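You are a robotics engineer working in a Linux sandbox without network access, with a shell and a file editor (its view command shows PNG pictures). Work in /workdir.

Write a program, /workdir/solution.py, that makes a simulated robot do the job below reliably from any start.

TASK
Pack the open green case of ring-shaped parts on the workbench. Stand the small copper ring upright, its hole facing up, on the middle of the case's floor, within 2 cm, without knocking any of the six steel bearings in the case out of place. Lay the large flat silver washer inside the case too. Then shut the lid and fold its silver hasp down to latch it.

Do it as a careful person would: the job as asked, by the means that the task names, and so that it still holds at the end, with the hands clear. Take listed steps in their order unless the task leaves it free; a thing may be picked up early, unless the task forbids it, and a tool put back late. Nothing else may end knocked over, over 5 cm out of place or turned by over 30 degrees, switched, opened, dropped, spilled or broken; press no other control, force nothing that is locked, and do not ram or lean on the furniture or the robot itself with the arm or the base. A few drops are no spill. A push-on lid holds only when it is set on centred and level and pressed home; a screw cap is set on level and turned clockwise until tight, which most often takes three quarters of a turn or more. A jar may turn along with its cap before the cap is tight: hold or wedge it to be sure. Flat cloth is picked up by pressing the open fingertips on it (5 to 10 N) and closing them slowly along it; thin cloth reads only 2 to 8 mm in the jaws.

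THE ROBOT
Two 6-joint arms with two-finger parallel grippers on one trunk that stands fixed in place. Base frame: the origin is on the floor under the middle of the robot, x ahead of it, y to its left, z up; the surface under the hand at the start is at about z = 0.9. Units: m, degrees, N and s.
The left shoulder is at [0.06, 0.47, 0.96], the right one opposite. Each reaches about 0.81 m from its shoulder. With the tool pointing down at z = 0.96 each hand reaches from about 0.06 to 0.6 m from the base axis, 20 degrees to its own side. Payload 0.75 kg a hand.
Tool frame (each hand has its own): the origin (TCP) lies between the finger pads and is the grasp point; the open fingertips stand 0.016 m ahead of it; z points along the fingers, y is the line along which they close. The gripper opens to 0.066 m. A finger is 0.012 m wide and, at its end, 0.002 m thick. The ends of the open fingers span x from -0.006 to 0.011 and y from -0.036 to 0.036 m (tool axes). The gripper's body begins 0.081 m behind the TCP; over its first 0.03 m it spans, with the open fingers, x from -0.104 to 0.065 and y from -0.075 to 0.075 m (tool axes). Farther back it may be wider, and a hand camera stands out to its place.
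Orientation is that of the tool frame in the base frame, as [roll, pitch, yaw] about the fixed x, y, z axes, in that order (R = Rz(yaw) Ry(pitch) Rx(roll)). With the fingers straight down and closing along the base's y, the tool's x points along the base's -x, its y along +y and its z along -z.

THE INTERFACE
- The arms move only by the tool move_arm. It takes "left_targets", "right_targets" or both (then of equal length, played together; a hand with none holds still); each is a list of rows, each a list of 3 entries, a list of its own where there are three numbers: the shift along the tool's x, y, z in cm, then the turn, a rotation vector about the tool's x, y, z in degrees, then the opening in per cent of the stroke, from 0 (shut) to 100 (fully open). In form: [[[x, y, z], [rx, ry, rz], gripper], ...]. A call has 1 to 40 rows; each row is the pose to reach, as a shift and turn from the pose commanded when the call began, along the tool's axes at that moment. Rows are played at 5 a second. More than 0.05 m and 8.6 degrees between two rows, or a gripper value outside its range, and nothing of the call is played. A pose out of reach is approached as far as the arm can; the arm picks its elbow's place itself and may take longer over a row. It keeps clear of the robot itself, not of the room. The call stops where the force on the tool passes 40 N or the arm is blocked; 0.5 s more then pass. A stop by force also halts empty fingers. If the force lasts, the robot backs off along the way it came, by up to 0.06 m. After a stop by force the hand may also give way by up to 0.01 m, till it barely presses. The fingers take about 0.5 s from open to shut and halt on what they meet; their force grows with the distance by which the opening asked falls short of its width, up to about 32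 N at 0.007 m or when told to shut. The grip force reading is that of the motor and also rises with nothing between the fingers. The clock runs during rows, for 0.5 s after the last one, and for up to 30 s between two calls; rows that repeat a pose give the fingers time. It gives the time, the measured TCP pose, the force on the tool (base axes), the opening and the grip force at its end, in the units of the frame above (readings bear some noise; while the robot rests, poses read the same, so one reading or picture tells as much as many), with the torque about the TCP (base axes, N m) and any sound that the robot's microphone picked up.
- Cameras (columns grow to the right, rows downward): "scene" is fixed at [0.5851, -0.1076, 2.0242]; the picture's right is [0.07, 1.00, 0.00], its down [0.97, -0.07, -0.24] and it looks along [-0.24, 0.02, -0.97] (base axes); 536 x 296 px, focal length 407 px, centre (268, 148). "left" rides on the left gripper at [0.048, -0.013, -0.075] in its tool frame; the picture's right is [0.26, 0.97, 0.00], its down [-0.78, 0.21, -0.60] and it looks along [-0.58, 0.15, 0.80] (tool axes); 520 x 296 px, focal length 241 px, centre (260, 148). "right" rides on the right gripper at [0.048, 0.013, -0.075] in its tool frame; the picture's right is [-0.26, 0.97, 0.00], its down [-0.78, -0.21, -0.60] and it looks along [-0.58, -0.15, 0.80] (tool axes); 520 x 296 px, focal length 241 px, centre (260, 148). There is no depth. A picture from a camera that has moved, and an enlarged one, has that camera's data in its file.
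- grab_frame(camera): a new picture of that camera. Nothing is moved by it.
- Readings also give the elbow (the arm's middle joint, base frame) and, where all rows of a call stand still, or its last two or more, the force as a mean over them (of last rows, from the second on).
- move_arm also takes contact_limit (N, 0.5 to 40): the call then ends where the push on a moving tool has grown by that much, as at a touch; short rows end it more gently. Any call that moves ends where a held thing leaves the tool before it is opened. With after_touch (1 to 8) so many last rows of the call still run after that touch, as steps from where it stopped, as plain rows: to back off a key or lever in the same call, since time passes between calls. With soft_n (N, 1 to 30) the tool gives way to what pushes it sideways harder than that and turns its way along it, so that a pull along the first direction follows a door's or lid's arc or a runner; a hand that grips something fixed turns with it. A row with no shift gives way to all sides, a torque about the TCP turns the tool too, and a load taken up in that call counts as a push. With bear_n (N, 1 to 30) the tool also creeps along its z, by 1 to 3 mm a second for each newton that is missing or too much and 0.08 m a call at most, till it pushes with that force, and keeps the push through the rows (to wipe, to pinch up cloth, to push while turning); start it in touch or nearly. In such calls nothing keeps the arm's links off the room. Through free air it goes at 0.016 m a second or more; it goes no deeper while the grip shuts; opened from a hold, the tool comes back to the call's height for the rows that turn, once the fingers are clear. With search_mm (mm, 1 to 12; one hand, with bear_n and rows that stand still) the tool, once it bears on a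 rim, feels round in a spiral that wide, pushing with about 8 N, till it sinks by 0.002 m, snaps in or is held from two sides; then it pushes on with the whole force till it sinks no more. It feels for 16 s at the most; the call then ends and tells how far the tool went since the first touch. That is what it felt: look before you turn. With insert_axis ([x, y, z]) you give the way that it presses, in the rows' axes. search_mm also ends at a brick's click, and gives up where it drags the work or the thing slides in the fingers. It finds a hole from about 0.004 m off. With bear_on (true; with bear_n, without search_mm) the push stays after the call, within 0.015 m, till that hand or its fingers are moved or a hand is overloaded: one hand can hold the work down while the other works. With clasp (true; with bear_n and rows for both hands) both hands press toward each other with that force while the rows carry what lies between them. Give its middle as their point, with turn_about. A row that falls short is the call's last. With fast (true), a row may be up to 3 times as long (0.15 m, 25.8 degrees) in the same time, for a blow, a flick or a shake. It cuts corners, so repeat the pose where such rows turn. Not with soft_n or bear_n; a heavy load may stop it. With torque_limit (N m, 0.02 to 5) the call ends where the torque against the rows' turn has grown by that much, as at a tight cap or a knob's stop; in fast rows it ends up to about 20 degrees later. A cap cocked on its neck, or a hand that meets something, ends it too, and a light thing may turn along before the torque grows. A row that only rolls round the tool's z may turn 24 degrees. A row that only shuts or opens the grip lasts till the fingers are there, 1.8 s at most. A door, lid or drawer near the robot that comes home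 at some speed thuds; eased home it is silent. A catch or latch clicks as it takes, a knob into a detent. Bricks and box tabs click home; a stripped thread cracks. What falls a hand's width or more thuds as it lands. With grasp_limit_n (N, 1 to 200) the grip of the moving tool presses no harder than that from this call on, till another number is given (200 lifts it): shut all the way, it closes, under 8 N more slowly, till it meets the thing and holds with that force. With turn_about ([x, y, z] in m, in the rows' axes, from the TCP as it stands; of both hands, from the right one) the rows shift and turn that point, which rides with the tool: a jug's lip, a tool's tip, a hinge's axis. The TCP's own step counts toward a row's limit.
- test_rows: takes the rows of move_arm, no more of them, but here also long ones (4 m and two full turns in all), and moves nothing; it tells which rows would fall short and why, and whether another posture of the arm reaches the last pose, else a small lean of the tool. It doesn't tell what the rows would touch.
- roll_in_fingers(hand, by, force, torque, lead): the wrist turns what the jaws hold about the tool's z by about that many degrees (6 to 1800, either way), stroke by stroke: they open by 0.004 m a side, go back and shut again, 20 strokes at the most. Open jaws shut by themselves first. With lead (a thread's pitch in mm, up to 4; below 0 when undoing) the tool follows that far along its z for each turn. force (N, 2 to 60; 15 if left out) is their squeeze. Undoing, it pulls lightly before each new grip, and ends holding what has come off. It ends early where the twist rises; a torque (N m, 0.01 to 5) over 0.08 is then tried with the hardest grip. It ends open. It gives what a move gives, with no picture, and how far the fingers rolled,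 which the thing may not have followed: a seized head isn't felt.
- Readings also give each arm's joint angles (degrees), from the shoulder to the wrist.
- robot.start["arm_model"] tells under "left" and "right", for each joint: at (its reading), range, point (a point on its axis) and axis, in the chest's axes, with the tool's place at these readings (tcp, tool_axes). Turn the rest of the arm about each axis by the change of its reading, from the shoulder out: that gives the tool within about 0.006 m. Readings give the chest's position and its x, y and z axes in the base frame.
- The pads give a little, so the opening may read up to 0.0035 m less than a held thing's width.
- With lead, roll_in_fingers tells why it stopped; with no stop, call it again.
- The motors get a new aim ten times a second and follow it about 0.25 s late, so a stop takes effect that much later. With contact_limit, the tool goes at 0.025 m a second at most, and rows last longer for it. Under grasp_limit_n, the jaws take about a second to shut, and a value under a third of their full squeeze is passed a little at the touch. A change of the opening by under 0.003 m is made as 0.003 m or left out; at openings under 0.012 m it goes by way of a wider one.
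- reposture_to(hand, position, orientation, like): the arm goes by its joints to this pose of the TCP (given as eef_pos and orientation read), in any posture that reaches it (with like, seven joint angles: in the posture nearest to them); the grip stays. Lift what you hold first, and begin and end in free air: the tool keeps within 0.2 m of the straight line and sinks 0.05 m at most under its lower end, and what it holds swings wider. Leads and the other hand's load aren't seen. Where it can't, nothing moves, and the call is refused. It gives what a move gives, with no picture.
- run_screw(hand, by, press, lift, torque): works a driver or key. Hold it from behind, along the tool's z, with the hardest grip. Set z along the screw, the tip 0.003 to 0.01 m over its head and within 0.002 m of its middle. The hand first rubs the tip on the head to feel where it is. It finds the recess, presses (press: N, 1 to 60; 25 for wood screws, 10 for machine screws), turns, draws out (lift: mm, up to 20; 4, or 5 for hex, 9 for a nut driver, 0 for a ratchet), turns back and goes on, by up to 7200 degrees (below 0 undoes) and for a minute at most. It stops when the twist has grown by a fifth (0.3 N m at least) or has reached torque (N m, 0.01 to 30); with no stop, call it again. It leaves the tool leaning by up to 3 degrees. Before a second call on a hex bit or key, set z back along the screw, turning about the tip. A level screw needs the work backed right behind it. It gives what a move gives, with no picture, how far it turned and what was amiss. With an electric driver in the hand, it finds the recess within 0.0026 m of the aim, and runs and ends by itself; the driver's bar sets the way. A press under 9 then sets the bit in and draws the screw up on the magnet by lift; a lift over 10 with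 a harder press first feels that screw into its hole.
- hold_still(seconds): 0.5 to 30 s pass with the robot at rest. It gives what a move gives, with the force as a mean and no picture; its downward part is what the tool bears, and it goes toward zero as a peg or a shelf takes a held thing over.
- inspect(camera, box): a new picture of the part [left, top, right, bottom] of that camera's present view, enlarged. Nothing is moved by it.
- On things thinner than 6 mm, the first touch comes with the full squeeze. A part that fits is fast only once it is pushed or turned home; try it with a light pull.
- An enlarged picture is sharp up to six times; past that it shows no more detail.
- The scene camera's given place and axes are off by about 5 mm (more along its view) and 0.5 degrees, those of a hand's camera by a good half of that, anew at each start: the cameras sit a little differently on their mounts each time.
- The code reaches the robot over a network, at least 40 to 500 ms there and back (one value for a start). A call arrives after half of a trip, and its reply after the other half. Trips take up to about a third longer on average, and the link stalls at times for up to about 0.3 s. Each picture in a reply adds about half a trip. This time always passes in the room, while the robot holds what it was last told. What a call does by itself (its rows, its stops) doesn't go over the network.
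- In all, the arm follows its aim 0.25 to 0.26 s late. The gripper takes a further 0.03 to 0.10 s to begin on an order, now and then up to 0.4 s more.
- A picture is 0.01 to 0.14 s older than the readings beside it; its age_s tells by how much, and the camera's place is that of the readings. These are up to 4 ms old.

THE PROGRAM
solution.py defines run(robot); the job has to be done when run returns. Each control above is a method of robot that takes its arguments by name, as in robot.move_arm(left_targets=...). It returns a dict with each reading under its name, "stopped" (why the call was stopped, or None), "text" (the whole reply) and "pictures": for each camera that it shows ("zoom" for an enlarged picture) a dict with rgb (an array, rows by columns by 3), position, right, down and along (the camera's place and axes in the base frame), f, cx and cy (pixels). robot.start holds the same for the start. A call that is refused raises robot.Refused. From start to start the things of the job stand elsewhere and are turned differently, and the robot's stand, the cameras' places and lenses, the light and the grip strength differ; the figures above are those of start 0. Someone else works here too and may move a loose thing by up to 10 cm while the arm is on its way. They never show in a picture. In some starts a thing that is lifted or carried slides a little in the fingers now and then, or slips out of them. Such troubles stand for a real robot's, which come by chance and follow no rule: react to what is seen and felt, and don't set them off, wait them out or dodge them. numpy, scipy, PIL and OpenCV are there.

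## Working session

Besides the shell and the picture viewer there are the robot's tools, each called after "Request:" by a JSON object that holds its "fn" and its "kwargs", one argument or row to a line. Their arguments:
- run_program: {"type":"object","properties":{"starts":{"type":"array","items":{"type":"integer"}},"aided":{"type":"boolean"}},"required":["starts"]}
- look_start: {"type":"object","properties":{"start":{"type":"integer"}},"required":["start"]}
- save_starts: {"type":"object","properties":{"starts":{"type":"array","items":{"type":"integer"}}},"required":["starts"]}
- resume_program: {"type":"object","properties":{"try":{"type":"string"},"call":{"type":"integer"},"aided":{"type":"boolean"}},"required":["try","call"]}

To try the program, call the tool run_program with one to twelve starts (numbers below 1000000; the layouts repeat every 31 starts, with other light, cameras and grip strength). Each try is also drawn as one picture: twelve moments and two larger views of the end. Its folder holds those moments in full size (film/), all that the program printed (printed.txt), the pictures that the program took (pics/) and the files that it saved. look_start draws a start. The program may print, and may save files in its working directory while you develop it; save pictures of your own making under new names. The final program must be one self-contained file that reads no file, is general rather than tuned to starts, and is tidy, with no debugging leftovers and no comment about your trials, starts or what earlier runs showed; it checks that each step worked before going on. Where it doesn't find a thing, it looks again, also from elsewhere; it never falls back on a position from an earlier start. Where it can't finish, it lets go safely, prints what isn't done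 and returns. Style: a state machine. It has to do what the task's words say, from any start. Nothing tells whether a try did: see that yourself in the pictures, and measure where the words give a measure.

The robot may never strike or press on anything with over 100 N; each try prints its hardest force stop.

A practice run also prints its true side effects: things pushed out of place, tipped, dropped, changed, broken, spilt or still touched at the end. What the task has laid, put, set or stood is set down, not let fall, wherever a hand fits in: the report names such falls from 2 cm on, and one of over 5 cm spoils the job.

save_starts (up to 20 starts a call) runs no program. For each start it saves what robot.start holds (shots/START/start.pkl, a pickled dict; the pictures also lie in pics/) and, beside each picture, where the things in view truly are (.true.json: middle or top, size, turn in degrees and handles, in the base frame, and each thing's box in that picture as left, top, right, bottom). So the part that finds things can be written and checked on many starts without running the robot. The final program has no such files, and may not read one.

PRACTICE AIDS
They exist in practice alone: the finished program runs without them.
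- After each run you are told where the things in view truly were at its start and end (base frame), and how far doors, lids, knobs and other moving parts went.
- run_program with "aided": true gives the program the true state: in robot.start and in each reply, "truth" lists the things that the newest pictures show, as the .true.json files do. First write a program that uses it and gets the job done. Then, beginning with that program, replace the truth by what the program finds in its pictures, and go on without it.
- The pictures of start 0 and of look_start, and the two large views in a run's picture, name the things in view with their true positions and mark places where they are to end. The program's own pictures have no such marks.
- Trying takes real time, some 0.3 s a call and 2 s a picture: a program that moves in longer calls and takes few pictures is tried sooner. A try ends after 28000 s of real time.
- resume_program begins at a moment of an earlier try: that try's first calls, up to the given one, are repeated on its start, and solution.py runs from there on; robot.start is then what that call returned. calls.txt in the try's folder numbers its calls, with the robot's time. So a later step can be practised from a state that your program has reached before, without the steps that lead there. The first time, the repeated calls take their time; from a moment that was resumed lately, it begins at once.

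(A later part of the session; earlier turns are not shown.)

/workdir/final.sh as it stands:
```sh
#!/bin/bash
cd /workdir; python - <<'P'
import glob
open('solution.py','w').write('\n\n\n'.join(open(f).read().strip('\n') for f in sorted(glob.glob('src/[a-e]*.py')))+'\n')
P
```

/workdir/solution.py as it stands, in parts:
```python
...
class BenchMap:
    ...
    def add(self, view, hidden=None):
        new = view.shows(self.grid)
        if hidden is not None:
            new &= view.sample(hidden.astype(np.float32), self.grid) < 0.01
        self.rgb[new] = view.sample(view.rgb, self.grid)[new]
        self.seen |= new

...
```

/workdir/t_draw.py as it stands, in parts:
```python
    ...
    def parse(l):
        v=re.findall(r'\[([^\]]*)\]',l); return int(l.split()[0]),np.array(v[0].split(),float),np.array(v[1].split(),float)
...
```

```bash
cd /workdir && python - <<'P'
import glob,pickle,collections
cnt=collections.Counter(); odd=[]
for run in sorted(glob.glob('runs/04[0-6]*')):
    try: log=pickle.load(open(run+'/log.pkl','rb'))
    except Exception: continue
    heard=[(i,l) for i,(n,k,r) in enumerate(log) for l in r.get('text','').split('\n') if 'heard' in l]
    cnt[tuple(l for _,l in heard)]+=1
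    h=[]
    for i,(n,k,r) in enumerate(log):
        for t in r.get('truth',[]):
            if t['name']=='bearing case hasp' and t['now']<79 and (not h or h[-1][1]!=t['now']): h.append((i,t['now']))
    if h and abs(h[-1][1])>0.15: odd.append((run[5:],h))
print(cnt)
for o in odd: print(o)
P
sed -n '/hold_lid/,$p' runs/046_start161803/trace.txt | grep -v "^ *=" | cut -c1-150
```

```text
Counter({('heard: click',): 55, (): 2})
('044_start512996', [(116, 75.8), (117, -0.0), (118, 0.2), (125, -0.0), (126, 0.5)])
('046_start161803', [(125, 1.2), (126, 1.1), (135, 0.8)])
120 t170 hold_lid True
121 t174 move l True to [ 288.6   64.2 1007.3] err [-0.4  0.6 -3.4] 0.8 F [-4.7 11.8 -1.5] open 0.0
122 t174 look left True [11.2 14.8 -3.9] [ 2.4 -3.5 -0.4] mount True
123 t176 move l True to [341.3  65.3 986.4] err [-1.8  0.1 -2.9] 0.8 F [ 0.1 -2.9  7.5] open 0.0
124 t177 move l True to [341.8  65.3 983.4] err [ 0.9  0.2 -2.8] 0.3 F [  5.4 -13.1   1.1] open 0.0
125 t181 move l True to [365.5  70.1 952.3] err [-6.7 -3.6 -5.7] 0.7 F [-13.3  10.3   0.1] open 0.0
126 t183 move l True to [318.8  64.5 952.3] err [ 2.9  1.5 -5.3] 0.4 F [  8.5 -15.5  -1.8] open 0.0
126 t183 stroke_hasp fold_hasp True 7.0 Case([454.8  62.7] 0.7 0.0)
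127 t187 move l True to [313.8 141.  989. ] err [ 2.8  0.1 -1.9] 0.8 F [ 10.1 -12.9   2.4] open 66.0
128 t187 look left True [ 4.4 13.8 -8.9] [ 3.2 -1.7 -1.9] mount True
128 t187 find_hasp 1.1129774134679469
130 t191 move l True to [ 288.8   64.2 1007.3] err [ 1.9 -0.1 -5.7] 0.2 F [-2.3  9.8 -1.1] open 0.0
131 t191 look left True [11.  14.9 -4.2] [ 2.5 -3.4 -0.4] mount True
132 t193 move l True to [341.5  65.3 986.4] err [ 4.   0.3 -4.2] 0.2 F [ 0.4 -3.7  6.4] open 0.0
133 t194 move l True to [342.1  65.3 983.4] err [ 0.9  1.2 -5.8] 0.7 F [  9.2 -13.5   1.1] open 0.0
134 t195 move l True to [342.1  65.3 983.4] err [ 0.1  0.8 -4.5] 0.5 F [ 0.2  1.  -9. ] open 0.0
135 t200 move l True to [368.7  72.3 952.3] err [-9.7 -3.1 -3.4] 1.3 F [-11.    4.7   1.4] open 0.0
136 t202 move l True to [319.1  64.5 952.3] err [ 0.4  1.6 -2.3] 0.5 F [  7.8 -11.8  -3. ] open 0.0
136 t202 stroke_hasp fold_hasp True 10.0 Case([455.1  62.7] 0.7 0.0)
137 t205 move l True to [314.1 141.  989. ] err [-0.6  0.5 -0.3] 0.6 F [  9.9 -12.    3. ] open 65.6
138 t205 look left True [ 4.2 13.9 -9.3] [ 3.2 -1.7 -1.9] mount True
138 t205 find_hasp 0.543388561940802
139 t208 move r True to [ 464.2    6.8 1084.2] err [ -5.4  -6.4 -46.2] 1.1 F [-19.7 -18.5 -10.2] open 0.0
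140 t212 move l True to [ 210.   469.9 1160.1] err [-1.5 -2.1 -0.8] 0.8 F [ 2.3 -3.1 -8.7] open 65.6
142 t217 move r True to [ 210.  -470.1 1160.1] err [-0.9  0.8 -2.6] 0.4 F [ 1.1  2.7 -9.1] open 0.0
142 t217 latch None
```

```bash
cd /workdir && python - <<'P'
import glob,pickle,collections
out=[]
for run in sorted(glob.glob('runs/0[34]*')):
    try: log=pickle.load(open(run+'/log.pkl','rb'))
    except Exception: continue
    h=[]
    for i,(n,k,r) in enumerate(log):
        for t in r.get('truth',[]):
            if t['name']=='bearing case hasp' and t['now']<60 and (not h or abs(h[-1]-t['now'])>0.05): h.append(t['now'])
    nclick=sum(r.get('text','').count('heard: click') for n,k,r in log)
    if h and (max(h)>0.7 or nclick!=1): out.append('%s %s c%d'%(run[5:].replace('_start',':'),h,nclick))
print(len(out)); print('; '.join(out))
P
```

```text
22
030:11 [24.6, 20.4, 4.6, 4.4, -0.0] c1; 030:30 [2.7, 2.6, -0.0] c1; 031:155 [4.5, 4.0, -0.0] c1; 031:156 [23.2, 22.7, 1.9] c1; 031:161 [7.9, -0.0] c1; 032:166 [4.1, 3.8, -0.0] c1; 032:167 [2.1, -0.0] c1; 032:172 [2.5, 1.6, -0.0] c1; 033:1 [22.0, 21.3, 21.2, 2.6, 2.5] c1; 034:1 [8.4, 8.3, 0.8, 0.6, -0.0] c1; 034:12 [12.3, 12.2, -0.0, 0.1] c1; 040:79 [13.2, 11.2, 11.1, -0.0] c1; 041:1517 [1.1, 0.9, -0.0] c1; 041:161803 [4.0, 3.7, -0.0] c1; 042:310001 [1.4, 0.8, -0.0] c1; 042:310005 [1.0, 0.9, -0.0] c1; 042:310011 [10.8, 10.7, 3.0, 2.9, -0.0] c1; 043:161803 [3.6, -0.0] c1; 044:412001 [19.9, 19.8, 19.7, 1.1, 1.0, -0.0] c1; 045:156 [8.5, 6.6, -0.0] c1; 045:161803 [13.1, 12.9, -0.0] c1; 046:161803 [1.2, 1.1, 0.8] c1
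```

```bash
cd /workdir && ./final.sh && cp solution.py keep_final_v2.py && wc -l solution.py && awk 'length>120{print FILENAME": "FNR": "length}' solution.py; grep -nE "truth|pickle|open\(|trace|start [0-9]|trial|TODO|debug" solution.py; python -m pyflakes solution.py 2>&1 | head; python - <<'P'
import ast,re,collections
s=open('solution.py').read(); t=ast.parse(s)
words=collections.Counter(re.findall(r'[A-Za-z_]\w*',s))
names=set()
for n in ast.walk(t):
    if isinstance(n,(ast.FunctionDef,ast.ClassDef)): names.add(n.name)
    elif isinstance(n,ast.Name) and isinstance(n.ctx,ast.Store): names.add(n.id)
    elif isinstance(n,ast.Attribute) and isinstance(n.ctx,ast.Store): names.add(n.attr)
    elif isinstance(n,ast.arg): names.add(n.arg)
print('used once:',[n for n in names if words[n]<2])
P
grep -n "#" solution.py | cut -c1-110; ls shots | tr '\n' ' ' | cut -c1-900; md5sum solution.py
```

```text
1585 solution.py
python3.13: No module named pyflakes
used once: []
18:# The parts (m).
29:# The hand (m, tool axes).
85:# ---------------------------------------------------------------- pictures
300:# ---------------------------------------------------------------- finding things
560:# ---------------------------------------------------------------- arms
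857:# ---------------------------------------------------------------- planning
1080:# ---------------------------------------------------------------- the job
1122:    # ------------------------------------------------------------ states
1185:    # ------------------------------------------------------------ looking
1351:    # ------------------------------------------------------------ moving about
1394:    # ------------------------------------------------------------ the ring and the washer
1486:    # ------------------------------------------------------------ the lid and the hasp
0 1 10 100003 1002 11 12 123456 13 14 14142 15 1517 16 161803 17 17320 18 19 199999 2 20 201 21 22 22360 23 2345 234567 24 243 25 26 27 27182 271828 28 287 29 3 30 31 31415 314159 32 33 333 34 345678 35 36 37 3777 379 38 39 4 40 400009 41 411 42 43 44 44721 45 456789 46 468 47 48 49 5 50 500029 502 51 5120 52 53 54 55 555 56 567890 57 57721 58 59 6 60 602214 603 61 62 63 64 649 65 6543 654321 66 66260 67 68 688 69 7 70 700001 71 72 73 731 73205 74 75 76 765432 77 777 78 79 8 80 800011 81 812 8191 82 83 84 85 859 86 86602 87 876543 88 89 9 90 900007 903 91093 941 972 987654 999 9999 99991 
e8b6ea61ddf07e86741314a52f54ada4  solution.py
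```

Request:
{"fn": "run_program", "kwargs": {
  "starts": [611001,623457,637829,648213,659947,671393,684521,697733,709151,722879,735607,748999]
}}

```text
start 611001: the program ran to its end; ended at 173 s after 108 calls; force stops 0; side effects: none; picture: runs/047_start611001/film.png
truly, at the start (base frame, m): bearing case top [0.45, 0.05, 0.905], turned -90.0 degrees; ball bearing middle [0.41, 0.05, 0.908], turned -87.0 degrees; ball bearing middle [0.485, 0.05, 0.908], turned -95.0 degrees; fender washer middle [0.459, 0.343, 0.901], turned -86.0 degrees; bearing case lid middle [0.57, 0.049, 1.027], turned to 110.0 degrees (shut 0.0, open 110.0); bearing case hasp middle [0.606, 0.05, 1.125], turned to 80.0 degrees (shut 0.0, open 80.0); brass knob middle [0.4, -0.28, 0.913], turned 0.0 degrees; moisture meter switch middle [0.577, 0.421, 0.93], slid to -0.0 (shut 0.0, open 0.012); moisture meter middle [0.569, 0.468, 0.913], turned 100.0 degrees; started nail middle [0.62, -0.35, 0.975], slid to 0.0 (shut 0.0, open 0.025); cordless driver chuck middle [0.63, 0.276, 1.094], turned to -0.0 degrees (shut 0.0, open 360.0); walnut serving board middle [0.63, -0.56, 0.91], turned 90.0 degrees; bar clamp middle [0.6, 0.759, 0.912], turned 0.0 degrees; ball bearing middle [0.41, 0.13, 0.908], turned -93.0 degrees; shelf beam middle [0.62, -0.27, 0.93], turned 90.0 degrees; cordless driver direction switch middle [0.691, 0.269, 1.07], slid to 0.0 (shut 0.0, open 0.008)
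truly, at the end (base frame, m): bearing case lid middle [0.448, 0.05, 0.954], turned to -0.0 degrees (shut 0.0, open 110.0); bearing case hasp middle [0.36, 0.05, 0.94], turned to 0.0 degrees (shut 0.0, open 80.0); brass knob middle [0.4, -0.28, 0.913], turned 0.0 degrees; moisture meter switch middle [0.577, 0.421, 0.93], slid to -0.0 (shut 0.0, open 0.012); moisture meter middle [0.569, 0.468, 0.913], turned 100.0 degrees
truly, parts that move: bearing case lid turns from 0 (shut) to 110 (open) degrees: 110 at the start, -0 to 110 on the way, -0 at the end; bearing case hasp turns from 0 (shut) to 80 (open) degrees: 80 at the start, -0 to 80 on the way, 0 at the end; moisture meter switch slides from 0 (shut) to 12 (open) mm: -0 at the start, -0 to -0 on the way, -0 at the end; started nail slides from 0 (shut) to 25 (open) mm: 0 at the start, 0 to 0 on the way, 0 at the end; cordless driver chuck turns from 0 (shut) to 360 (open) degrees: -0 at the start, -0 to -0 on the way, -0 at the end; cordless driver direction switch slides from 0 (shut) to 8 (open) mm: 0 at the start, 0 to 0 on the way, 0 at the end; centre top bench drawer slides from 0 (shut) to 380 (open) mm: 0 at the start, 0 to 0 on the way, 0 at the end
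Done: the ring and the washer are in the case, the lid is shut and the hasp is latched.

start 623457: the program ran to its end; ended at 213 s after 126 calls; force stops 0; side effects: none; picture: runs/047_start623457/film.png
truly, at the start (base frame, m): copper ferrule middle [0.45, -0.225, 0.908], turned 18.0 degrees; bearing case top [0.45, 0.1, 0.905], turned -90.0 degrees; ball bearing middle [0.41, 0.1, 0.908], turned -87.0 degrees; ball bearing middle [0.485, 0.1, 0.908], turned -95.0 degrees; fender washer middle [0.519, 0.272, 0.901], turned -103.0 degrees; bearing case lid middle [0.57, 0.099, 1.027], turned to 110.0 degrees (shut 0.0, open 110.0); bearing case hasp middle [0.606, 0.1, 1.125], turned to 80.0 degrees (shut 0.0, open 80.0); brass knob middle [0.4, -0.23, 0.913], turned 0.0 degrees; moisture meter switch middle [0.577, 0.471, 0.93], slid to -0.0 (shut 0.0, open 0.012); cordless driver chuck middle [0.63, 0.326, 1.094], turned to -0.0 degrees (shut 0.0, open 360.0); moisture meter middle [0.569, 0.518, 0.913], turned 100.0 degrees; ball bearing middle [0.41, 0.18, 0.908], turned -93.0 degrees; walnut serving board middle [0.63, -0.51, 0.91], turned 90.0 degrees; ball bearing middle [0.485, 0.18, 0.908], turned -95.0 degrees; cordless driver trigger middle [0.684, 0.316, 1.051], slid to -0.0 (shut 0.0, open 0.008); cordless driver direction switch middle [0.691, 0.319, 1.07], slid to 0.0 (shut 0.0, open 0.008)
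truly, at the end (base frame, m): bearing case lid middle [0.452, 0.101, 0.954], turned to -0.0 degrees (shut 0.0, open 110.0); bearing case hasp middle [0.364, 0.101, 0.94], turned to -0.0 degrees (shut 0.0, open 80.0); brass knob middle [0.4, -0.23, 0.913], turned 0.0 degrees; moisture meter switch middle [0.577, 0.471, 0.93], slid to -0.0 (shut 0.0, open 0.012); moisture meter middle [0.569, 0.518, 0.913], turned 100.0 degrees; cordless driver chuck middle [0.63, 0.326, 1.094], turned to -0.0 degrees (shut 0.0, open 360.0)
truly, parts that move: bearing case lid turns from 0 (shut) to 110 (open) degrees: 110 at the start, -0 to 110 on the way, -0 at the end; bearing case hasp turns from 0 (shut) to 80 (open) degrees: 80 at the start, -0 to 80 on the way, -0 at the end; moisture meter switch slides from 0 (shut) to 12 (open) mm: -0 at the start, -0 to -0 on the way, -0 at the end; cordless driver chuck turns from 0 (shut) to 360 (open) degrees: -0 at the start, -0 to -0 on the way, -0 at the end; cordless driver trigger slides from 0 (shut) to 8 (open) mm: -0 at the start, -0 to -0 on the way, -0 at the end; cordless driver direction switch slides from 0 (shut) to 8 (open) mm: 0 at the start, 0 to 0 on the way, 0 at the end; old nail slides from 0 (shut) to 25 (open) mm: 16 at the start, 16 to 16 on the way, 16 at the end; started nail slides from 0 (shut) to 25 (open) mm: 0 at the start, 0 to 0 on the way, 0 at the end
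Done: the ring and the washer are in the case, the lid is shut and the hasp is latched.

start 637829: the program ran to its end; ended at 227 s after 141 calls; force stops 0; side effects: none; picture: runs/047_start637829/film.png
truly, at the start (base frame, m): bearing case top [0.45, 0.15, 0.905], turned -90.0 degrees; ball bearing middle [0.41, 0.15, 0.908], turned -87.0 degrees; ball bearing middle [0.485, 0.15, 0.908], turned -95.0 degrees; fender washer middle [0.339, 0.331, 0.901], turned 44.0 degrees; bearing case lid middle [0.57, 0.149, 1.027], turned to 110.0 degrees (shut 0.0, open 110.0); bearing case hasp middle [0.606, 0.15, 1.125], turned to 80.0 degrees (shut 0.0, open 80.0); cordless driver chuck middle [0.63, 0.376, 1.094], turned to -0.0 degrees (shut 0.0, open 360.0); moisture meter switch middle [0.577, 0.521, 0.93], slid to -0.0 (shut 0.0, open 0.012); ball bearing middle [0.41, 0.23, 0.908], turned -93.0 degrees; moisture meter middle [0.569, 0.568, 0.913], turned 100.0 degrees; ball bearing middle [0.485, 0.23, 0.908], turned -95.0 degrees; brass knob middle [0.4, -0.18, 0.913], turned 0.0 degrees; cordless driver trigger middle [0.684, 0.366, 1.051], slid to -0.0 (shut 0.0, open 0.008); walnut serving board middle [0.63, -0.46, 0.91], turned 90.0 degrees; bearing case middle [0.45, 0.15, 0.924], turned -90.0 degrees; cordless driver middle [0.72, 0.36, 1.035], turned 170.0 degrees
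truly, at the end (base frame, m): bearing case lid middle [0.451, 0.149, 0.954], turned to -0.0 degrees (shut 0.0, open 110.0); bearing case hasp middle [0.363, 0.15, 0.94], turned to -0.0 degrees (shut 0.0, open 80.0); brass knob middle [0.4, -0.18, 0.913], turned 0.0 degrees; cordless driver chuck middle [0.63, 0.376, 1.094], turned to -0.0 degrees (shut 0.0, open 360.0); moisture meter switch middle [0.577, 0.521, 0.93], slid to -0.0 (shut 0.0, open 0.012); moisture meter middle [0.569, 0.568, 0.913], turned 100.0 degrees
truly, parts that move: bearing case lid turns from 0 (shut) to 110 (open) degrees: 110 at the start, -0 to 110 on the way, -0 at the end; bearing case hasp turns from 0 (shut) to 80 (open) degrees: 80 at the start, -0 to 80 on the way, -0 at the end; cordless driver chuck turns from 0 (shut) to 360 (open) degrees: -0 at the start, -0 to -0 on the way, -0 at the end; moisture meter switch slides from 0 (shut) to 12 (open) mm: -0 at the start, -0 to -0 on the way, -0 at the end; cordless driver trigger slides from 0 (shut) to 8 (open) mm: -0 at the start, -0 to -0 on the way, -0 at the end; north top bench drawer slides from 0 (shut) to 380 (open) mm: 0 at the start, 0 to 0 on the way, 0 at the end; started nail slides from 0 (shut) to 25 (open) mm: 0 at the start, 0 to 0 on the way, 0 at the end; centre top bench drawer slides from 0 (shut) to 380 (open) mm: 0 at the start, 0 to 0 on the way, 0 at the end
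Done: the ring and the washer are in the case, the lid is shut and the hasp is latched.

start 648213: the program ran to its end; ended at 200 s after 127 calls; force stops 0; side effects: none; picture: runs/047_start648213/film.png
truly, at the start (base frame, m): bearing case top [0.45, 0.1, 0.905], turned -90.0 degrees; ball bearing middle [0.41, 0.1, 0.908], turned -87.0 degrees; ball bearing middle [0.485, 0.1, 0.908], turned -95.0 degrees; fender washer middle [0.373, 0.439, 0.901], turned 110.0 degrees; bearing case lid middle [0.57, 0.099, 1.027], turned to 110.0 degrees (shut 0.0, open 110.0); bearing case hasp middle [0.606, 0.1, 1.125], turned to 80.0 degrees (shut 0.0, open 80.0); brass knob middle [0.4, -0.23, 0.913], turned 0.0 degrees; moisture meter switch middle [0.577, 0.471, 0.93], slid to -0.0 (shut 0.0, open 0.012); cordless driver chuck middle [0.63, 0.326, 1.094], turned to -0.0 degrees (shut 0.0, open 360.0); moisture meter middle [0.569, 0.518, 0.913], turned 100.0 degrees; ball bearing middle [0.41, 0.18, 0.908], turned -93.0 degrees; walnut serving board middle [0.63, -0.51, 0.91], turned 90.0 degrees; ball bearing middle [0.485, 0.18, 0.908], turned -95.0 degrees; cordless driver trigger middle [0.684, 0.316, 1.051], slid to -0.0 (shut 0.0, open 0.008); cordless driver direction switch middle [0.691, 0.319, 1.07], slid to 0.0 (shut 0.0, open 0.008)
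truly, at the end (base frame, m): bearing case lid middle [0.452, 0.101, 0.954], turned to -0.0 degrees (shut 0.0, open 110.0); bearing case hasp middle [0.363, 0.102, 0.94], turned to -0.0 degrees (shut 0.0, open 80.0); brass knob middle [0.4, -0.23, 0.913], turned 0.0 degrees; moisture meter switch middle [0.577, 0.471, 0.93], slid to -0.0 (shut 0.0, open 0.012); moisture meter middle [0.569, 0.518, 0.913], turned 100.0 degrees; cordless driver chuck middle [0.63, 0.326, 1.094], turned to -0.0 degrees (shut 0.0, open 360.0)
truly, parts that move: bearing case lid turns from 0 (shut) to 110 (open) degrees: 110 at the start, -0 to 110 on the way, -0 at the end; bearing case hasp turns from 0 (shut) to 80 (open) degrees: 80 at the start, -0 to 80 on the way, -0 at the end; moisture meter switch slides from 0 (shut) to 12 (open) mm: -0 at the start, -0 to -0 on the way, -0 at the end; cordless driver chuck turns from 0 (shut) to 360 (open) degrees: -0 at the start, -0 to -0 on the way, -0 at the end; cordless driver trigger slides from 0 (shut) to 8 (open) mm: -0 at the start, -0 to -0 on the way, -0 at the end; cordless driver direction switch slides from 0 (shut) to 8 (open) mm: 0 at the start, 0 to 0 on the way, 0 at the end; started nail slides from 0 (shut) to 25 (open) mm: 0 at the start, 0 to 0 on the way, 0 at the end; centre top bench drawer slides from 0 (shut) to 380 (open) mm: 0 at the start, 0 to 0 on the way, 0 at the end
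Done: the ring and the washer are in the case, the lid is shut and the hasp is latched.

start 659947: the program ran to its end; ended at 245 s after 126 calls; force stops 0; side effects: none; picture: runs/047_start659947/film.png
truly, at the start (base frame, m): copper ferrule middle [0.36, -0.217, 0.908], turned -121.0 degrees; bearing case top [0.45, 0.1, 0.905], turned -90.0 degrees; ball bearing middle [0.41, 0.1, 0.908], turned -87.0 degrees; ball bearing middle [0.485, 0.1, 0.908], turned -95.0 degrees; fender washer middle [0.507, 0.389, 0.901], turned 83.0 degrees; bearing case lid middle [0.57, 0.099, 1.027], turned to 110.0 degrees (shut 0.0, open 110.0); bearing case hasp middle [0.606, 0.1, 1.125], turned to 80.0 degrees (shut 0.0, open 80.0); brass knob middle [0.4, -0.23, 0.913], turned 0.0 degrees; moisture meter switch middle [0.577, 0.471, 0.93], slid to -0.0 (shut 0.0, open 0.012); cordless driver chuck middle [0.63, 0.326, 1.094], turned to -0.0 degrees (shut 0.0, open 360.0); moisture meter middle [0.569, 0.518, 0.913], turned 100.0 degrees; ball bearing middle [0.41, 0.18, 0.908], turned -93.0 degrees; walnut serving board middle [0.63, -0.51, 0.91], turned 90.0 degrees; ball bearing middle [0.485, 0.18, 0.908], turned -95.0 degrees; cordless driver trigger middle [0.684, 0.316, 1.051], slid to -0.0 (shut 0.0, open 0.008); north top bench drawer middle [0.479, 0.595, 0.77], slid to 0.0 (shut 0.0, open 0.38)
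truly, at the end (base frame, m): bearing case lid middle [0.451, 0.104, 0.954], turned to -0.0 degrees (shut 0.0, open 110.0); bearing case hasp middle [0.363, 0.105, 0.94], turned to -0.0 degrees (shut 0.0, open 80.0); brass knob middle [0.4, -0.23, 0.913], turned 0.0 degrees; moisture meter middle [0.569, 0.518, 0.913], turned 100.0 degrees; cordless driver chuck middle [0.63, 0.326, 1.094], turned to -0.0 degrees (shut 0.0, open 360.0)
truly, parts that move: bearing case lid turns from 0 (shut) to 110 (open) degrees: 110 at the start, -0 to 110 on the way, -0 at the end; bearing case hasp turns from 0 (shut) to 80 (open) degrees: 80 at the start, -0 to 80 on the way, -0 at the end; moisture meter switch slides from 0 (shut) to 12 (open) mm: -0 at the start, -0 to -0 on the way, -0 at the end; cordless driver chuck turns from 0 (shut) to 360 (open) degrees: -0 at the start, -0 to -0 on the way, -0 at the end; cordless driver trigger slides from 0 (shut) to 8 (open) mm: -0 at the start, -0 to -0 on the way, -0 at the end; north top bench drawer slides from 0 (shut) to 380 (open) mm: 0 at the start, 0 to 0 on the way, 0 at the end; started nail slides from 0 (shut) to 25 (open) mm: 0 at the start, 0 to 0 on the way, 0 at the end; old nail slides from 0 (shut) to 25 (open) mm: 16 at the start, 16 to 16 on the way, 16 at the end
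Done: the ring and the washer are in the case, the lid is shut and the hasp is latched.

start 671393: the program ran to its end; ended at 200 s after 121 calls; force stops 0; side effects: none; picture: runs/047_start671393/film.png
truly, at the start (base frame, m): bearing case top [0.45, 0.05, 0.905], turned -90.0 degrees; ball bearing middle [0.41, 0.05, 0.908], turned -87.0 degrees; ball bearing middle [0.485, 0.05, 0.908], turned -95.0 degrees; fender washer middle [0.42, 0.312, 0.901], turned -30.0 degrees; bearing case lid middle [0.57, 0.049, 1.027], turned to 110.0 degrees (shut 0.0, open 110.0); bearing case hasp middle [0.606, 0.05, 1.125], turned to 80.0 degrees (shut 0.0, open 80.0); brass knob middle [0.4, -0.28, 0.913], turned 0.0 degrees; moisture meter switch middle [0.577, 0.421, 0.93], slid to -0.0 (shut 0.0, open 0.012); moisture meter middle [0.569, 0.468, 0.913], turned 100.0 degrees; cordless driver chuck middle [0.63, 0.276, 1.094], turned to -0.0 degrees (shut 0.0, open 360.0); started nail middle [0.62, -0.35, 0.975], slid to 0.0 (shut 0.0, open 0.025); walnut serving board middle [0.63, -0.56, 0.91], turned 90.0 degrees; bar clamp middle [0.6, 0.759, 0.912], turned 0.0 degrees; ball bearing middle [0.41, 0.13, 0.908], turned -93.0 degrees; shelf beam middle [0.62, -0.27, 0.93], turned 90.0 degrees
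truly, at the end (base frame, m): bearing case lid middle [0.451, 0.051, 0.954], turned to -0.0 degrees (shut 0.0, open 110.0); bearing case hasp middle [0.363, 0.052, 0.94], turned to -0.0 degrees (shut 0.0, open 80.0); brass knob middle [0.4, -0.28, 0.913], turned 0.0 degrees; moisture meter switch middle [0.577, 0.421, 0.93], slid to -0.0 (shut 0.0, open 0.012); moisture meter middle [0.569, 0.468, 0.913], turned 100.0 degrees
truly, parts that move: bearing case lid turns from 0 (shut) to 110 (open) degrees: 110 at the start, -0 to 110 on the way, -0 at the end; bearing case hasp turns from 0 (shut) to 80 (open) degrees: 80 at the start, -0 to 80 on the way, -0 at the end; moisture meter switch slides from 0 (shut) to 12 (open) mm: -0 at the start, -0 to -0 on the way, -0 at the end; cordless driver chuck turns from 0 (shut) to 360 (open) degrees: -0 at the start, -0 to -0 on the way, -0 at the end; started nail slides from 0 (shut) to 25 (open) mm: 0 at the start, 0 to 0 on the way, 0 at the end; old nail slides from 0 (shut) to 25 (open) mm: 16 at the start, 16 to 16 on the way, 16 at the end
Done: the ring and the washer are in the case, the lid is shut and the hasp is latched.

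start 684521: the program ran to its end; ended at 183 s after 107 calls; force stops 0; side effects: none; picture: runs/047_start684521/film.png
truly, at the start (base frame, m): copper ferrule middle [0.401, -0.229, 0.908], turned -95.0 degrees; bearing case top [0.45, 0.05, 0.905], turned -90.0 degrees; ball bearing middle [0.41, 0.05, 0.908], turned -87.0 degrees; ball bearing middle [0.485, 0.05, 0.908], turned -95.0 degrees; fender washer middle [0.333, 0.269, 0.901], turned 172.0 degrees; bearing case lid middle [0.57, 0.049, 1.027], turned to 110.0 degrees (shut 0.0, open 110.0); bearing case hasp middle [0.606, 0.05, 1.125], turned to 80.0 degrees (shut 0.0, open 80.0); brass knob middle [0.4, -0.28, 0.913], turned 0.0 degrees; moisture meter switch middle [0.577, 0.421, 0.93], slid to -0.0 (shut 0.0, open 0.012); moisture meter middle [0.569, 0.468, 0.913], turned 100.0 degrees; started nail middle [0.62, -0.35, 0.975], slid to 0.0 (shut 0.0, open 0.025); cordless driver chuck middle [0.63, 0.276, 1.094], turned to -0.0 degrees (shut 0.0, open 360.0); walnut serving board middle [0.63, -0.56, 0.91], turned 90.0 degrees; bar clamp middle [0.6, 0.759, 0.912], turned 0.0 degrees; ball bearing middle [0.41, 0.13, 0.908], turned -93.0 degrees; shelf beam middle [0.62, -0.27, 0.93], turned 90.0 degrees
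truly, at the end (base frame, m): bearing case lid middle [0.452, 0.052, 0.954], turned to -0.0 degrees (shut 0.0, open 110.0); bearing case hasp middle [0.364, 0.053, 0.94], turned to -0.0 degrees (shut 0.0, open 80.0); brass knob middle [0.4, -0.28, 0.913], turned 0.0 degrees
truly, parts that move: bearing case lid turns from 0 (shut) to 110 (open) degrees: 110 at the start, -0 to 110 on the way, -0 at the end; bearing case hasp turns from 0 (shut) to 80 (open) degrees: 80 at the start, -0 to 80 on the way, -0 at the end; moisture meter switch slides from 0 (shut) to 12 (open) mm: -0 at the start, -0 to -0 on the way, -0 at the end; started nail slides from 0 (shut) to 25 (open) mm: 0 at the start, 0 to 0 on the way, 0 at the end; cordless driver chuck turns from 0 (shut) to 360 (open) degrees: -0 at the start, -0 to -0 on the way, -0 at the end; old nail slides from 0 (shut) to 25 (open) mm: 16 at the start, 16 to 16 on the way, 16 at the end; centre top bench drawer slides from 0 (shut) to 380 (open) mm: 0 at the start, 0 to 0 on the way, 0 at the end
Done: the ring and the washer are in the case, the lid is shut and the hasp is latched.

start 697733: the program ran to its end; ended at 237 s after 127 calls; force stops 0; side effects: none; picture: runs/047_start697733/film.png
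truly, at the start (base frame, m): copper ferrule middle [0.45, -0.225, 0.908], turned 18.0 degrees; bearing case top [0.45, 0.1, 0.905], turned -90.0 degrees; ball bearing middle [0.41, 0.1, 0.908], turned -87.0 degrees; ball bearing middle [0.485, 0.1, 0.908], turned -95.0 degrees; fender washer middle [0.519, 0.272, 0.901], turned -103.0 degrees; bearing case lid middle [0.57, 0.099, 1.027], turned to 110.0 degrees (shut 0.0, open 110.0); bearing case hasp middle [0.606, 0.1, 1.125], turned to 80.0 degrees (shut 0.0, open 80.0); brass knob middle [0.4, -0.23, 0.913], turned 0.0 degrees; moisture meter switch middle [0.577, 0.471, 0.93], slid to -0.0 (shut 0.0, open 0.012); cordless driver chuck middle [0.63, 0.326, 1.094], turned to -0.0 degrees (shut 0.0, open 360.0); moisture meter middle [0.569, 0.518, 0.913], turned 100.0 degrees; ball bearing middle [0.41, 0.18, 0.908], turned -93.0 degrees; walnut serving board middle [0.63, -0.51, 0.91], turned 90.0 degrees; ball bearing middle [0.485, 0.18, 0.908], turned -95.0 degrees; cordless driver trigger middle [0.684, 0.316, 1.051], slid to -0.0 (shut 0.0, open 0.008); cordless driver direction switch middle [0.691, 0.319, 1.07], slid to 0.0 (shut 0.0, open 0.008)
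truly, at the end (base frame, m): bearing case lid middle [0.451, 0.101, 0.954], turned to -0.0 degrees (shut 0.0, open 110.0); bearing case hasp middle [0.363, 0.102, 0.94], turned to -0.0 degrees (shut 0.0, open 80.0); brass knob middle [0.4, -0.23, 0.913], turned 0.0 degrees; moisture meter switch middle [0.577, 0.471, 0.93], slid to -0.0 (shut 0.0, open 0.012); moisture meter middle [0.569, 0.518, 0.913], turned 100.0 degrees; cordless driver chuck middle [0.63, 0.326, 1.094], turned to -0.0 degrees (shut 0.0, open 360.0)
truly, parts that move: bearing case lid turns from 0 (shut) to 110 (open) degrees: 110 at the start, -0 to 110 on the way, -0 at the end; bearing case hasp turns from 0 (shut) to 80 (open) degrees: 80 at the start, -0 to 80 on the way, -0 at the end; moisture meter switch slides from 0 (shut) to 12 (open) mm: -0 at the start, -0 to -0 on the way, -0 at the end; cordless driver chuck turns from 0 (shut) to 360 (open) degrees: -0 at the start, -0 to -0 on the way, -0 at the end; cordless driver trigger slides from 0 (shut) to 8 (open) mm: -0 at the start, -0 to -0 on the way, -0 at the end; cordless driver direction switch slides from 0 (shut) to 8 (open) mm: 0 at the start, 0 to 0 on the way, 0 at the end; old nail slides from 0 (shut) to 25 (open) mm: 16 at the start, 16 to 16 on the way, 16 at the end; started nail slides from 0 (shut) to 25 (open) mm: 0 at the start, 0 to 0 on the way, 0 at the end
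Done: the ring and the washer are in the case, the lid is shut and the hasp is latched.

start 709151: the program ran to its end; ended at 203 s after 113 calls; force stops 0; side effects: none; picture: runs/047_start709151/film.png
truly, at the start (base frame, m): copper ferrule middle [0.334, -0.174, 0.908], turned 178.0 degrees; bearing case top [0.45, 0.05, 0.905], turned -90.0 degrees; ball bearing middle [0.41, 0.05, 0.908], turned -87.0 degrees; ball bearing middle [0.485, 0.05, 0.908], turned -95.0 degrees; fender washer middle [0.42, 0.312, 0.901], turned -30.0 degrees; bearing case lid middle [0.57, 0.049, 1.027], turned to 110.0 degrees (shut 0.0, open 110.0); bearing case hasp middle [0.606, 0.05, 1.125], turned to 80.0 degrees (shut 0.0, open 80.0); brass knob middle [0.4, -0.28, 0.913], turned 0.0 degrees; moisture meter switch middle [0.577, 0.421, 0.93], slid to -0.0 (shut 0.0, open 0.012); moisture meter middle [0.569, 0.468, 0.913], turned 100.0 degrees; cordless driver chuck middle [0.63, 0.276, 1.094], turned to -0.0 degrees (shut 0.0, open 360.0); started nail middle [0.62, -0.35, 0.975], slid to 0.0 (shut 0.0, open 0.025); walnut serving board middle [0.63, -0.56, 0.91], turned 90.0 degrees; south top bench drawer middle [0.479, -0.435, 0.77], slid to -0.0 (shut 0.0, open 0.38); bar clamp middle [0.6, 0.759, 0.912], turned 0.0 degrees; ball bearing middle [0.41, 0.13, 0.908], turned -93.0 degrees
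truly, at the end (base frame, m): bearing case lid middle [0.452, 0.05, 0.954], turned to -0.0 degrees (shut 0.0, open 110.0); bearing case hasp middle [0.364, 0.052, 0.94], turned to -0.0 degrees (shut 0.0, open 80.0); brass knob middle [0.4, -0.28, 0.913], turned 0.0 degrees; moisture meter switch middle [0.577, 0.421, 0.93], slid to -0.0 (shut 0.0, open 0.012); moisture meter middle [0.569, 0.468, 0.913], turned 100.0 degrees
truly, parts that move: bearing case lid turns from 0 (shut) to 110 (open) degrees: 110 at the start, -0 to 110 on the way, -0 at the end; bearing case hasp turns from 0 (shut) to 80 (open) degrees: 80 at the start, -0 to 80 on the way, -0 at the end; moisture meter switch slides from 0 (shut) to 12 (open) mm: -0 at the start, -0 to -0 on the way, -0 at the end; cordless driver chuck turns from 0 (shut) to 360 (open) degrees: -0 at the start, -0 to -0 on the way, -0 at the end; started nail slides from 0 (shut) to 25 (open) mm: 0 at the start, 0 to 0 on the way, 0 at the end; south top bench drawer slides from 0 (shut) to 380 (open) mm: -0 at the start, -0 to -0 on the way, -0 at the end; old nail slides from 0 (shut) to 25 (open) mm: 16 at the start, 16 to 16 on the way, 16 at the end; centre top bench drawer slides from 0 (shut) to 380 (open) mm: 0 at the start, 0 to 0 on the way, 0 at the end
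Done: the ring and the washer are in the case, the lid is shut and the hasp is latched.

start 722879: the program ran to its end; ended at 233 s after 157 calls; force stops 0; side effects: none; picture: runs/047_start722879/film.png
truly, at the start (base frame, m): bearing case top [0.45, 0.05, 0.905], turned -90.0 degrees; ball bearing middle [0.41, 0.05, 0.908], turned -87.0 degrees; ball bearing middle [0.485, 0.05, 0.908], turned -95.0 degrees; fender washer middle [0.383, 0.297, 0.901], turned -163.0 degrees; bearing case lid middle [0.57, 0.049, 1.027], turned to 110.0 degrees (shut 0.0, open 110.0); bearing case hasp middle [0.606, 0.05, 1.125], turned to 80.0 degrees (shut 0.0, open 80.0); brass knob middle [0.4, -0.28, 0.913], turned 0.0 degrees; moisture meter switch middle [0.577, 0.421, 0.93], slid to -0.0 (shut 0.0, open 0.012); moisture meter middle [0.569, 0.468, 0.913], turned 100.0 degrees; started nail middle [0.62, -0.35, 0.975], slid to 0.0 (shut 0.0, open 0.025); cordless driver chuck middle [0.63, 0.276, 1.094], turned to -0.0 degrees (shut 0.0, open 360.0); walnut serving board middle [0.63, -0.56, 0.91], turned 90.0 degrees; south top bench drawer middle [0.479, -0.435, 0.77], slid to -0.0 (shut 0.0, open 0.38); bar clamp middle [0.6, 0.759, 0.912], turned 0.0 degrees; north top bench drawer middle [0.479, 0.545, 0.77], slid to 0.0 (shut 0.0, open 0.38); ball bearing middle [0.41, 0.13, 0.908], turned -93.0 degrees
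truly, at the end (base frame, m): bearing case lid middle [0.456, 0.052, 0.954], turned to -0.0 degrees (shut 0.0, open 110.0); bearing case hasp middle [0.368, 0.053, 0.94], turned to -0.0 degrees (shut 0.0, open 80.0); brass knob middle [0.4, -0.28, 0.913], turned 0.0 degrees; moisture meter switch middle [0.577, 0.421, 0.93], slid to -0.0 (shut 0.0, open 0.012); moisture meter middle [0.569, 0.468, 0.913], turned 100.0 degrees
truly, parts that move: bearing case lid turns from 0 (shut) to 110 (open) degrees: 110 at the start, -0 to 110 on the way, -0 at the end; bearing case hasp turns from 0 (shut) to 80 (open) degrees: 80 at the start, -0 to 80 on the way, -0 at the end; moisture meter switch slides from 0 (shut) to 12 (open) mm: -0 at the start, -0 to -0 on the way, -0 at the end; started nail slides from 0 (shut) to 25 (open) mm: 0 at the start, 0 to 0 on the way, 0 at the end; cordless driver chuck turns from 0 (shut) to 360 (open) degrees: -0 at the start, -0 to -0 on the way, -0 at the end; south top bench drawer slides from 0 (shut) to 380 (open) mm: -0 at the start, -0 to -0 on the way, -0 at the end; north top bench drawer slides from 0 (shut) to 380 (open) mm: 0 at the start, 0 to 0 on the way, 0 at the end; centre top bench drawer slides from 0 (shut) to 380 (open) mm: 0 at the start, 0 to 0 on the way, 0 at the end
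The washer slipped out of the fingers.
Done: the ring and the washer are in the case, the lid is shut and the hasp is latched.

start 735607: the program ran to its end; ended at 203 s after 107 calls; force stops 0; side effects: none; picture: runs/047_start735607/film.png
truly, at the start (base frame, m): copper ferrule middle [0.387, -0.206, 0.908], turned -23.0 degrees; bearing case top [0.45, 0.05, 0.905], turned -90.0 degrees; ball bearing middle [0.41, 0.05, 0.908], turned -87.0 degrees; ball bearing middle [0.485, 0.05, 0.908], turned -95.0 degrees; fender washer middle [0.351, 0.29, 0.901], turned 83.0 degrees; bearing case lid middle [0.57, 0.049, 1.027], turned to 110.0 degrees (shut 0.0, open 110.0); bearing case hasp middle [0.606, 0.05, 1.125], turned to 80.0 degrees (shut 0.0, open 80.0); brass knob middle [0.4, -0.28, 0.913], turned 0.0 degrees; moisture meter switch middle [0.577, 0.421, 0.93], slid to -0.0 (shut 0.0, open 0.012); moisture meter middle [0.569, 0.468, 0.913], turned 100.0 degrees; started nail middle [0.62, -0.35, 0.975], slid to 0.0 (shut 0.0, open 0.025); cordless driver chuck middle [0.63, 0.276, 1.094], turned to -0.0 degrees (shut 0.0, open 360.0); walnut serving board middle [0.63, -0.56, 0.91], turned 90.0 degrees; bar clamp middle [0.6, 0.759, 0.912], turned 0.0 degrees; north top bench drawer middle [0.479, 0.545, 0.77], slid to 0.0 (shut 0.0, open 0.38); ball bearing middle [0.41, 0.13, 0.908], turned -93.0 degrees
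truly, at the end (base frame, m): bearing case lid middle [0.45, 0.05, 0.954], turned to -0.0 degrees (shut 0.0, open 110.0); bearing case hasp middle [0.362, 0.051, 0.94], turned to 0.2 degrees (shut 0.0, open 80.0); brass knob middle [0.4, -0.28, 0.913], turned 0.0 degrees; moisture meter middle [0.569, 0.468, 0.913], turned 100.0 degrees
truly, parts that move: bearing case lid turns from 0 (shut) to 110 (open) degrees: 110 at the start, -0 to 110 on the way, -0 at the end; bearing case hasp turns from 0 (shut) to 80 (open) degrees: 80 at the start, -0 to 80 on the way, 0.2 at the end; moisture meter switch slides from 0 (shut) to 12 (open) mm: -0 at the start, -0 to -0 on the way, -0 at the end; started nail slides from 0 (shut) to 25 (open) mm: 0 at the start, 0 to 0 on the way, 0 at the end; cordless driver chuck turns from 0 (shut) to 360 (open) degrees: -0 at the start, -0 to -0 on the way, -0 at the end; north top bench drawer slides from 0 (shut) to 380 (open) mm: 0 at the start, 0 to 0 on the way, 0 at the end; centre top bench drawer slides from 0 (shut) to 380 (open) mm: 0 at the start, 0 to 0 on the way, 0 at the end; old nail slides from 0 (shut) to 25 (open) mm: 16 at the start, 16 to 16 on the way, 16 at the end
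Done: the ring and the washer are in the case, the lid is shut and the hasp is latched.

start 748999: the program ran to its end; ended at 249 s after 159 calls; force stops 0; side effects: none; picture: runs/047_start748999/film.png
truly, at the start (base frame, m): copper ferrule middle [0.387, -0.206, 0.908], turned -23.0 degrees; bearing case top [0.45, 0.05, 0.905], turned -90.0 degrees; ball bearing middle [0.41, 0.05, 0.908], turned -87.0 degrees; ball bearing middle [0.485, 0.05, 0.908], turned -95.0 degrees; fender washer middle [0.351, 0.29, 0.901], turned 83.0 degrees; bearing case lid middle [0.57, 0.049, 1.027], turned to 110.0 degrees (shut 0.0, open 110.0); bearing case hasp middle [0.606, 0.05, 1.125], turned to 80.0 degrees (shut 0.0, open 80.0); brass knob middle [0.4, -0.28, 0.913], turned 0.0 degrees; moisture meter switch middle [0.577, 0.421, 0.93], slid to -0.0 (shut 0.0, open 0.012); moisture meter middle [0.569, 0.468, 0.913], turned 100.0 degrees; started nail middle [0.62, -0.35, 0.975], slid to 0.0 (shut 0.0, open 0.025); cordless driver chuck middle [0.63, 0.276, 1.094], turned to -0.0 degrees (shut 0.0, open 360.0); walnut serving board middle [0.63, -0.56, 0.91], turned 90.0 degrees; bar clamp middle [0.6, 0.759, 0.912], turned 0.0 degrees; ball bearing middle [0.41, 0.13, 0.908], turned -93.0 degrees; shelf beam middle [0.62, -0.27, 0.93], turned 90.0 degrees
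truly, at the end (base frame, m): bearing case lid middle [0.452, 0.052, 0.954], turned to -0.0 degrees (shut 0.0, open 110.0); bearing case hasp middle [0.364, 0.053, 0.94], turned to 0.0 degrees (shut 0.0, open 80.0); brass knob middle [0.4, -0.28, 0.913], turned 0.0 degrees; moisture meter switch middle [0.577, 0.421, 0.93], slid to -0.0 (shut 0.0, open 0.012); moisture meter middle [0.569, 0.468, 0.913], turned 100.0 degrees
truly, parts that move: bearing case lid turns from 0 (shut) to 110 (open) degrees: 110 at the start, -0 to 110 on the way, -0 at the end; bearing case hasp turns from 0 (shut) to 80 (open) degrees: 80 at the start, -0 to 80 on the way, 0 at the end; moisture meter switch slides from 0 (shut) to 12 (open) mm: -0 at the start, -0 to -0 on the way, -0 at the end; started nail slides from 0 (shut) to 25 (open) mm: 0 at the start, 0 to 0 on the way, 0 at the end; cordless driver chuck turns from 0 (shut) to 360 (open) degrees: -0 at the start, -0 to -0 on the way, -0 at the end; old nail slides from 0 (shut) to 25 (open) mm: 16 at the start, 16 to 16 on the way, 16 at the end; centre top bench drawer slides from 0 (shut) to 380 (open) mm: 0 at the start, 0 to 0 on the way, 0 at the end
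The washer slipped out of the fingers.
The washer slipped out of the fingers.
Done: the ring and the washer are in the case, the lid is shut and the hasp is latched.
```

```bash
cd /workdir && ls runs/047_start611001/pics | tail -32 | tr '\n' ' '; echo; cat runs/047_start611001/pics/$(ls runs/047_start611001/pics | grep zoom.json | tail -1); echo; tail -45 runs/047_start611001/calls.txt | tr '\n' ';'; cat ld.py
```

```text
076_zoom.json 076_zoom.png 077_zoom.json 077_zoom.png 078_zoom.json 078_zoom.png 079_zoom.json 079_zoom.png 083_zoom.json 083_zoom.png 085_zoom.json 085_zoom.png 086_zoom.json 086_zoom.png 096_zoom.json 096_zoom.png 097_zoom.json 097_zoom.png 098_zoom.json 098_zoom.png 100_zoom.json 100_zoom.png 102_zoom.json 102_zoom.png 107_left.json 107_left.png 115_left.json 115_left.png 119_left.json 119_left.png 125_left.json 125_left.png 
{"position": [0.5233, 0.1009, 2.033], "right": [0.0637, 0.998, 0.0], "down": [0.984, -0.0628, -0.1668], "along": [-0.1665, 0.0106, -0.986], "f": 700.8, "cx": 292.4, "cy": 68.6, "age_s": 0.073}
64 84.6 s inspect;65 84.9 s inspect;66 85.1 s inspect;67 85.3 s inspect;68 91.6 s move_arm;69 93.1 s move_arm;70 93.2 s inspect;71 94.3 s move_arm;72 94.4 s inspect;73 94.6 s inspect;74 96.5 s move_arm;75 105.2 s move_arm;76 106.8 s move_arm;77 108.4 s move_arm;78 111.3 s move_arm;79 112.7 s move_arm;80 116.7 s move_arm;81 116.8 s inspect;82 117.1 s inspect;83 117.3 s inspect;84 117.5 s inspect;85 122.2 s move_arm;86 122.4 s inspect;87 124.9 s move_arm;88 127.1 s move_arm;89 130.9 s move_arm;90 131.0 s grab_frame;91 132.9 s move_arm;92 134.0 s move_arm;93 138.4 s move_arm;94 140.3 s move_arm;95 143.7 s move_arm;96 143.8 s grab_frame;97 145.2 s hold_still;98 148.7 s move_arm;99 148.8 s grab_frame;100 150.7 s move_arm;101 155.6 s move_arm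;102 157.4 s move_arm;103 161.0 s move_arm;104 161.2 s grab_frame;105 164.3 s move_arm;106 167.7 s move_arm;107 168.6 s reposture_to;108 173.4 s move_arm;import pickle,glob,json,time,sys
from PIL import Image
for f in sorted(glob.glob('/workdir/src/[a-e]*.py')): exec(compile(open(f).read(),f,'exec'))
np.set_printoptions(precision=1,suppress=True,linewidth=170)
```

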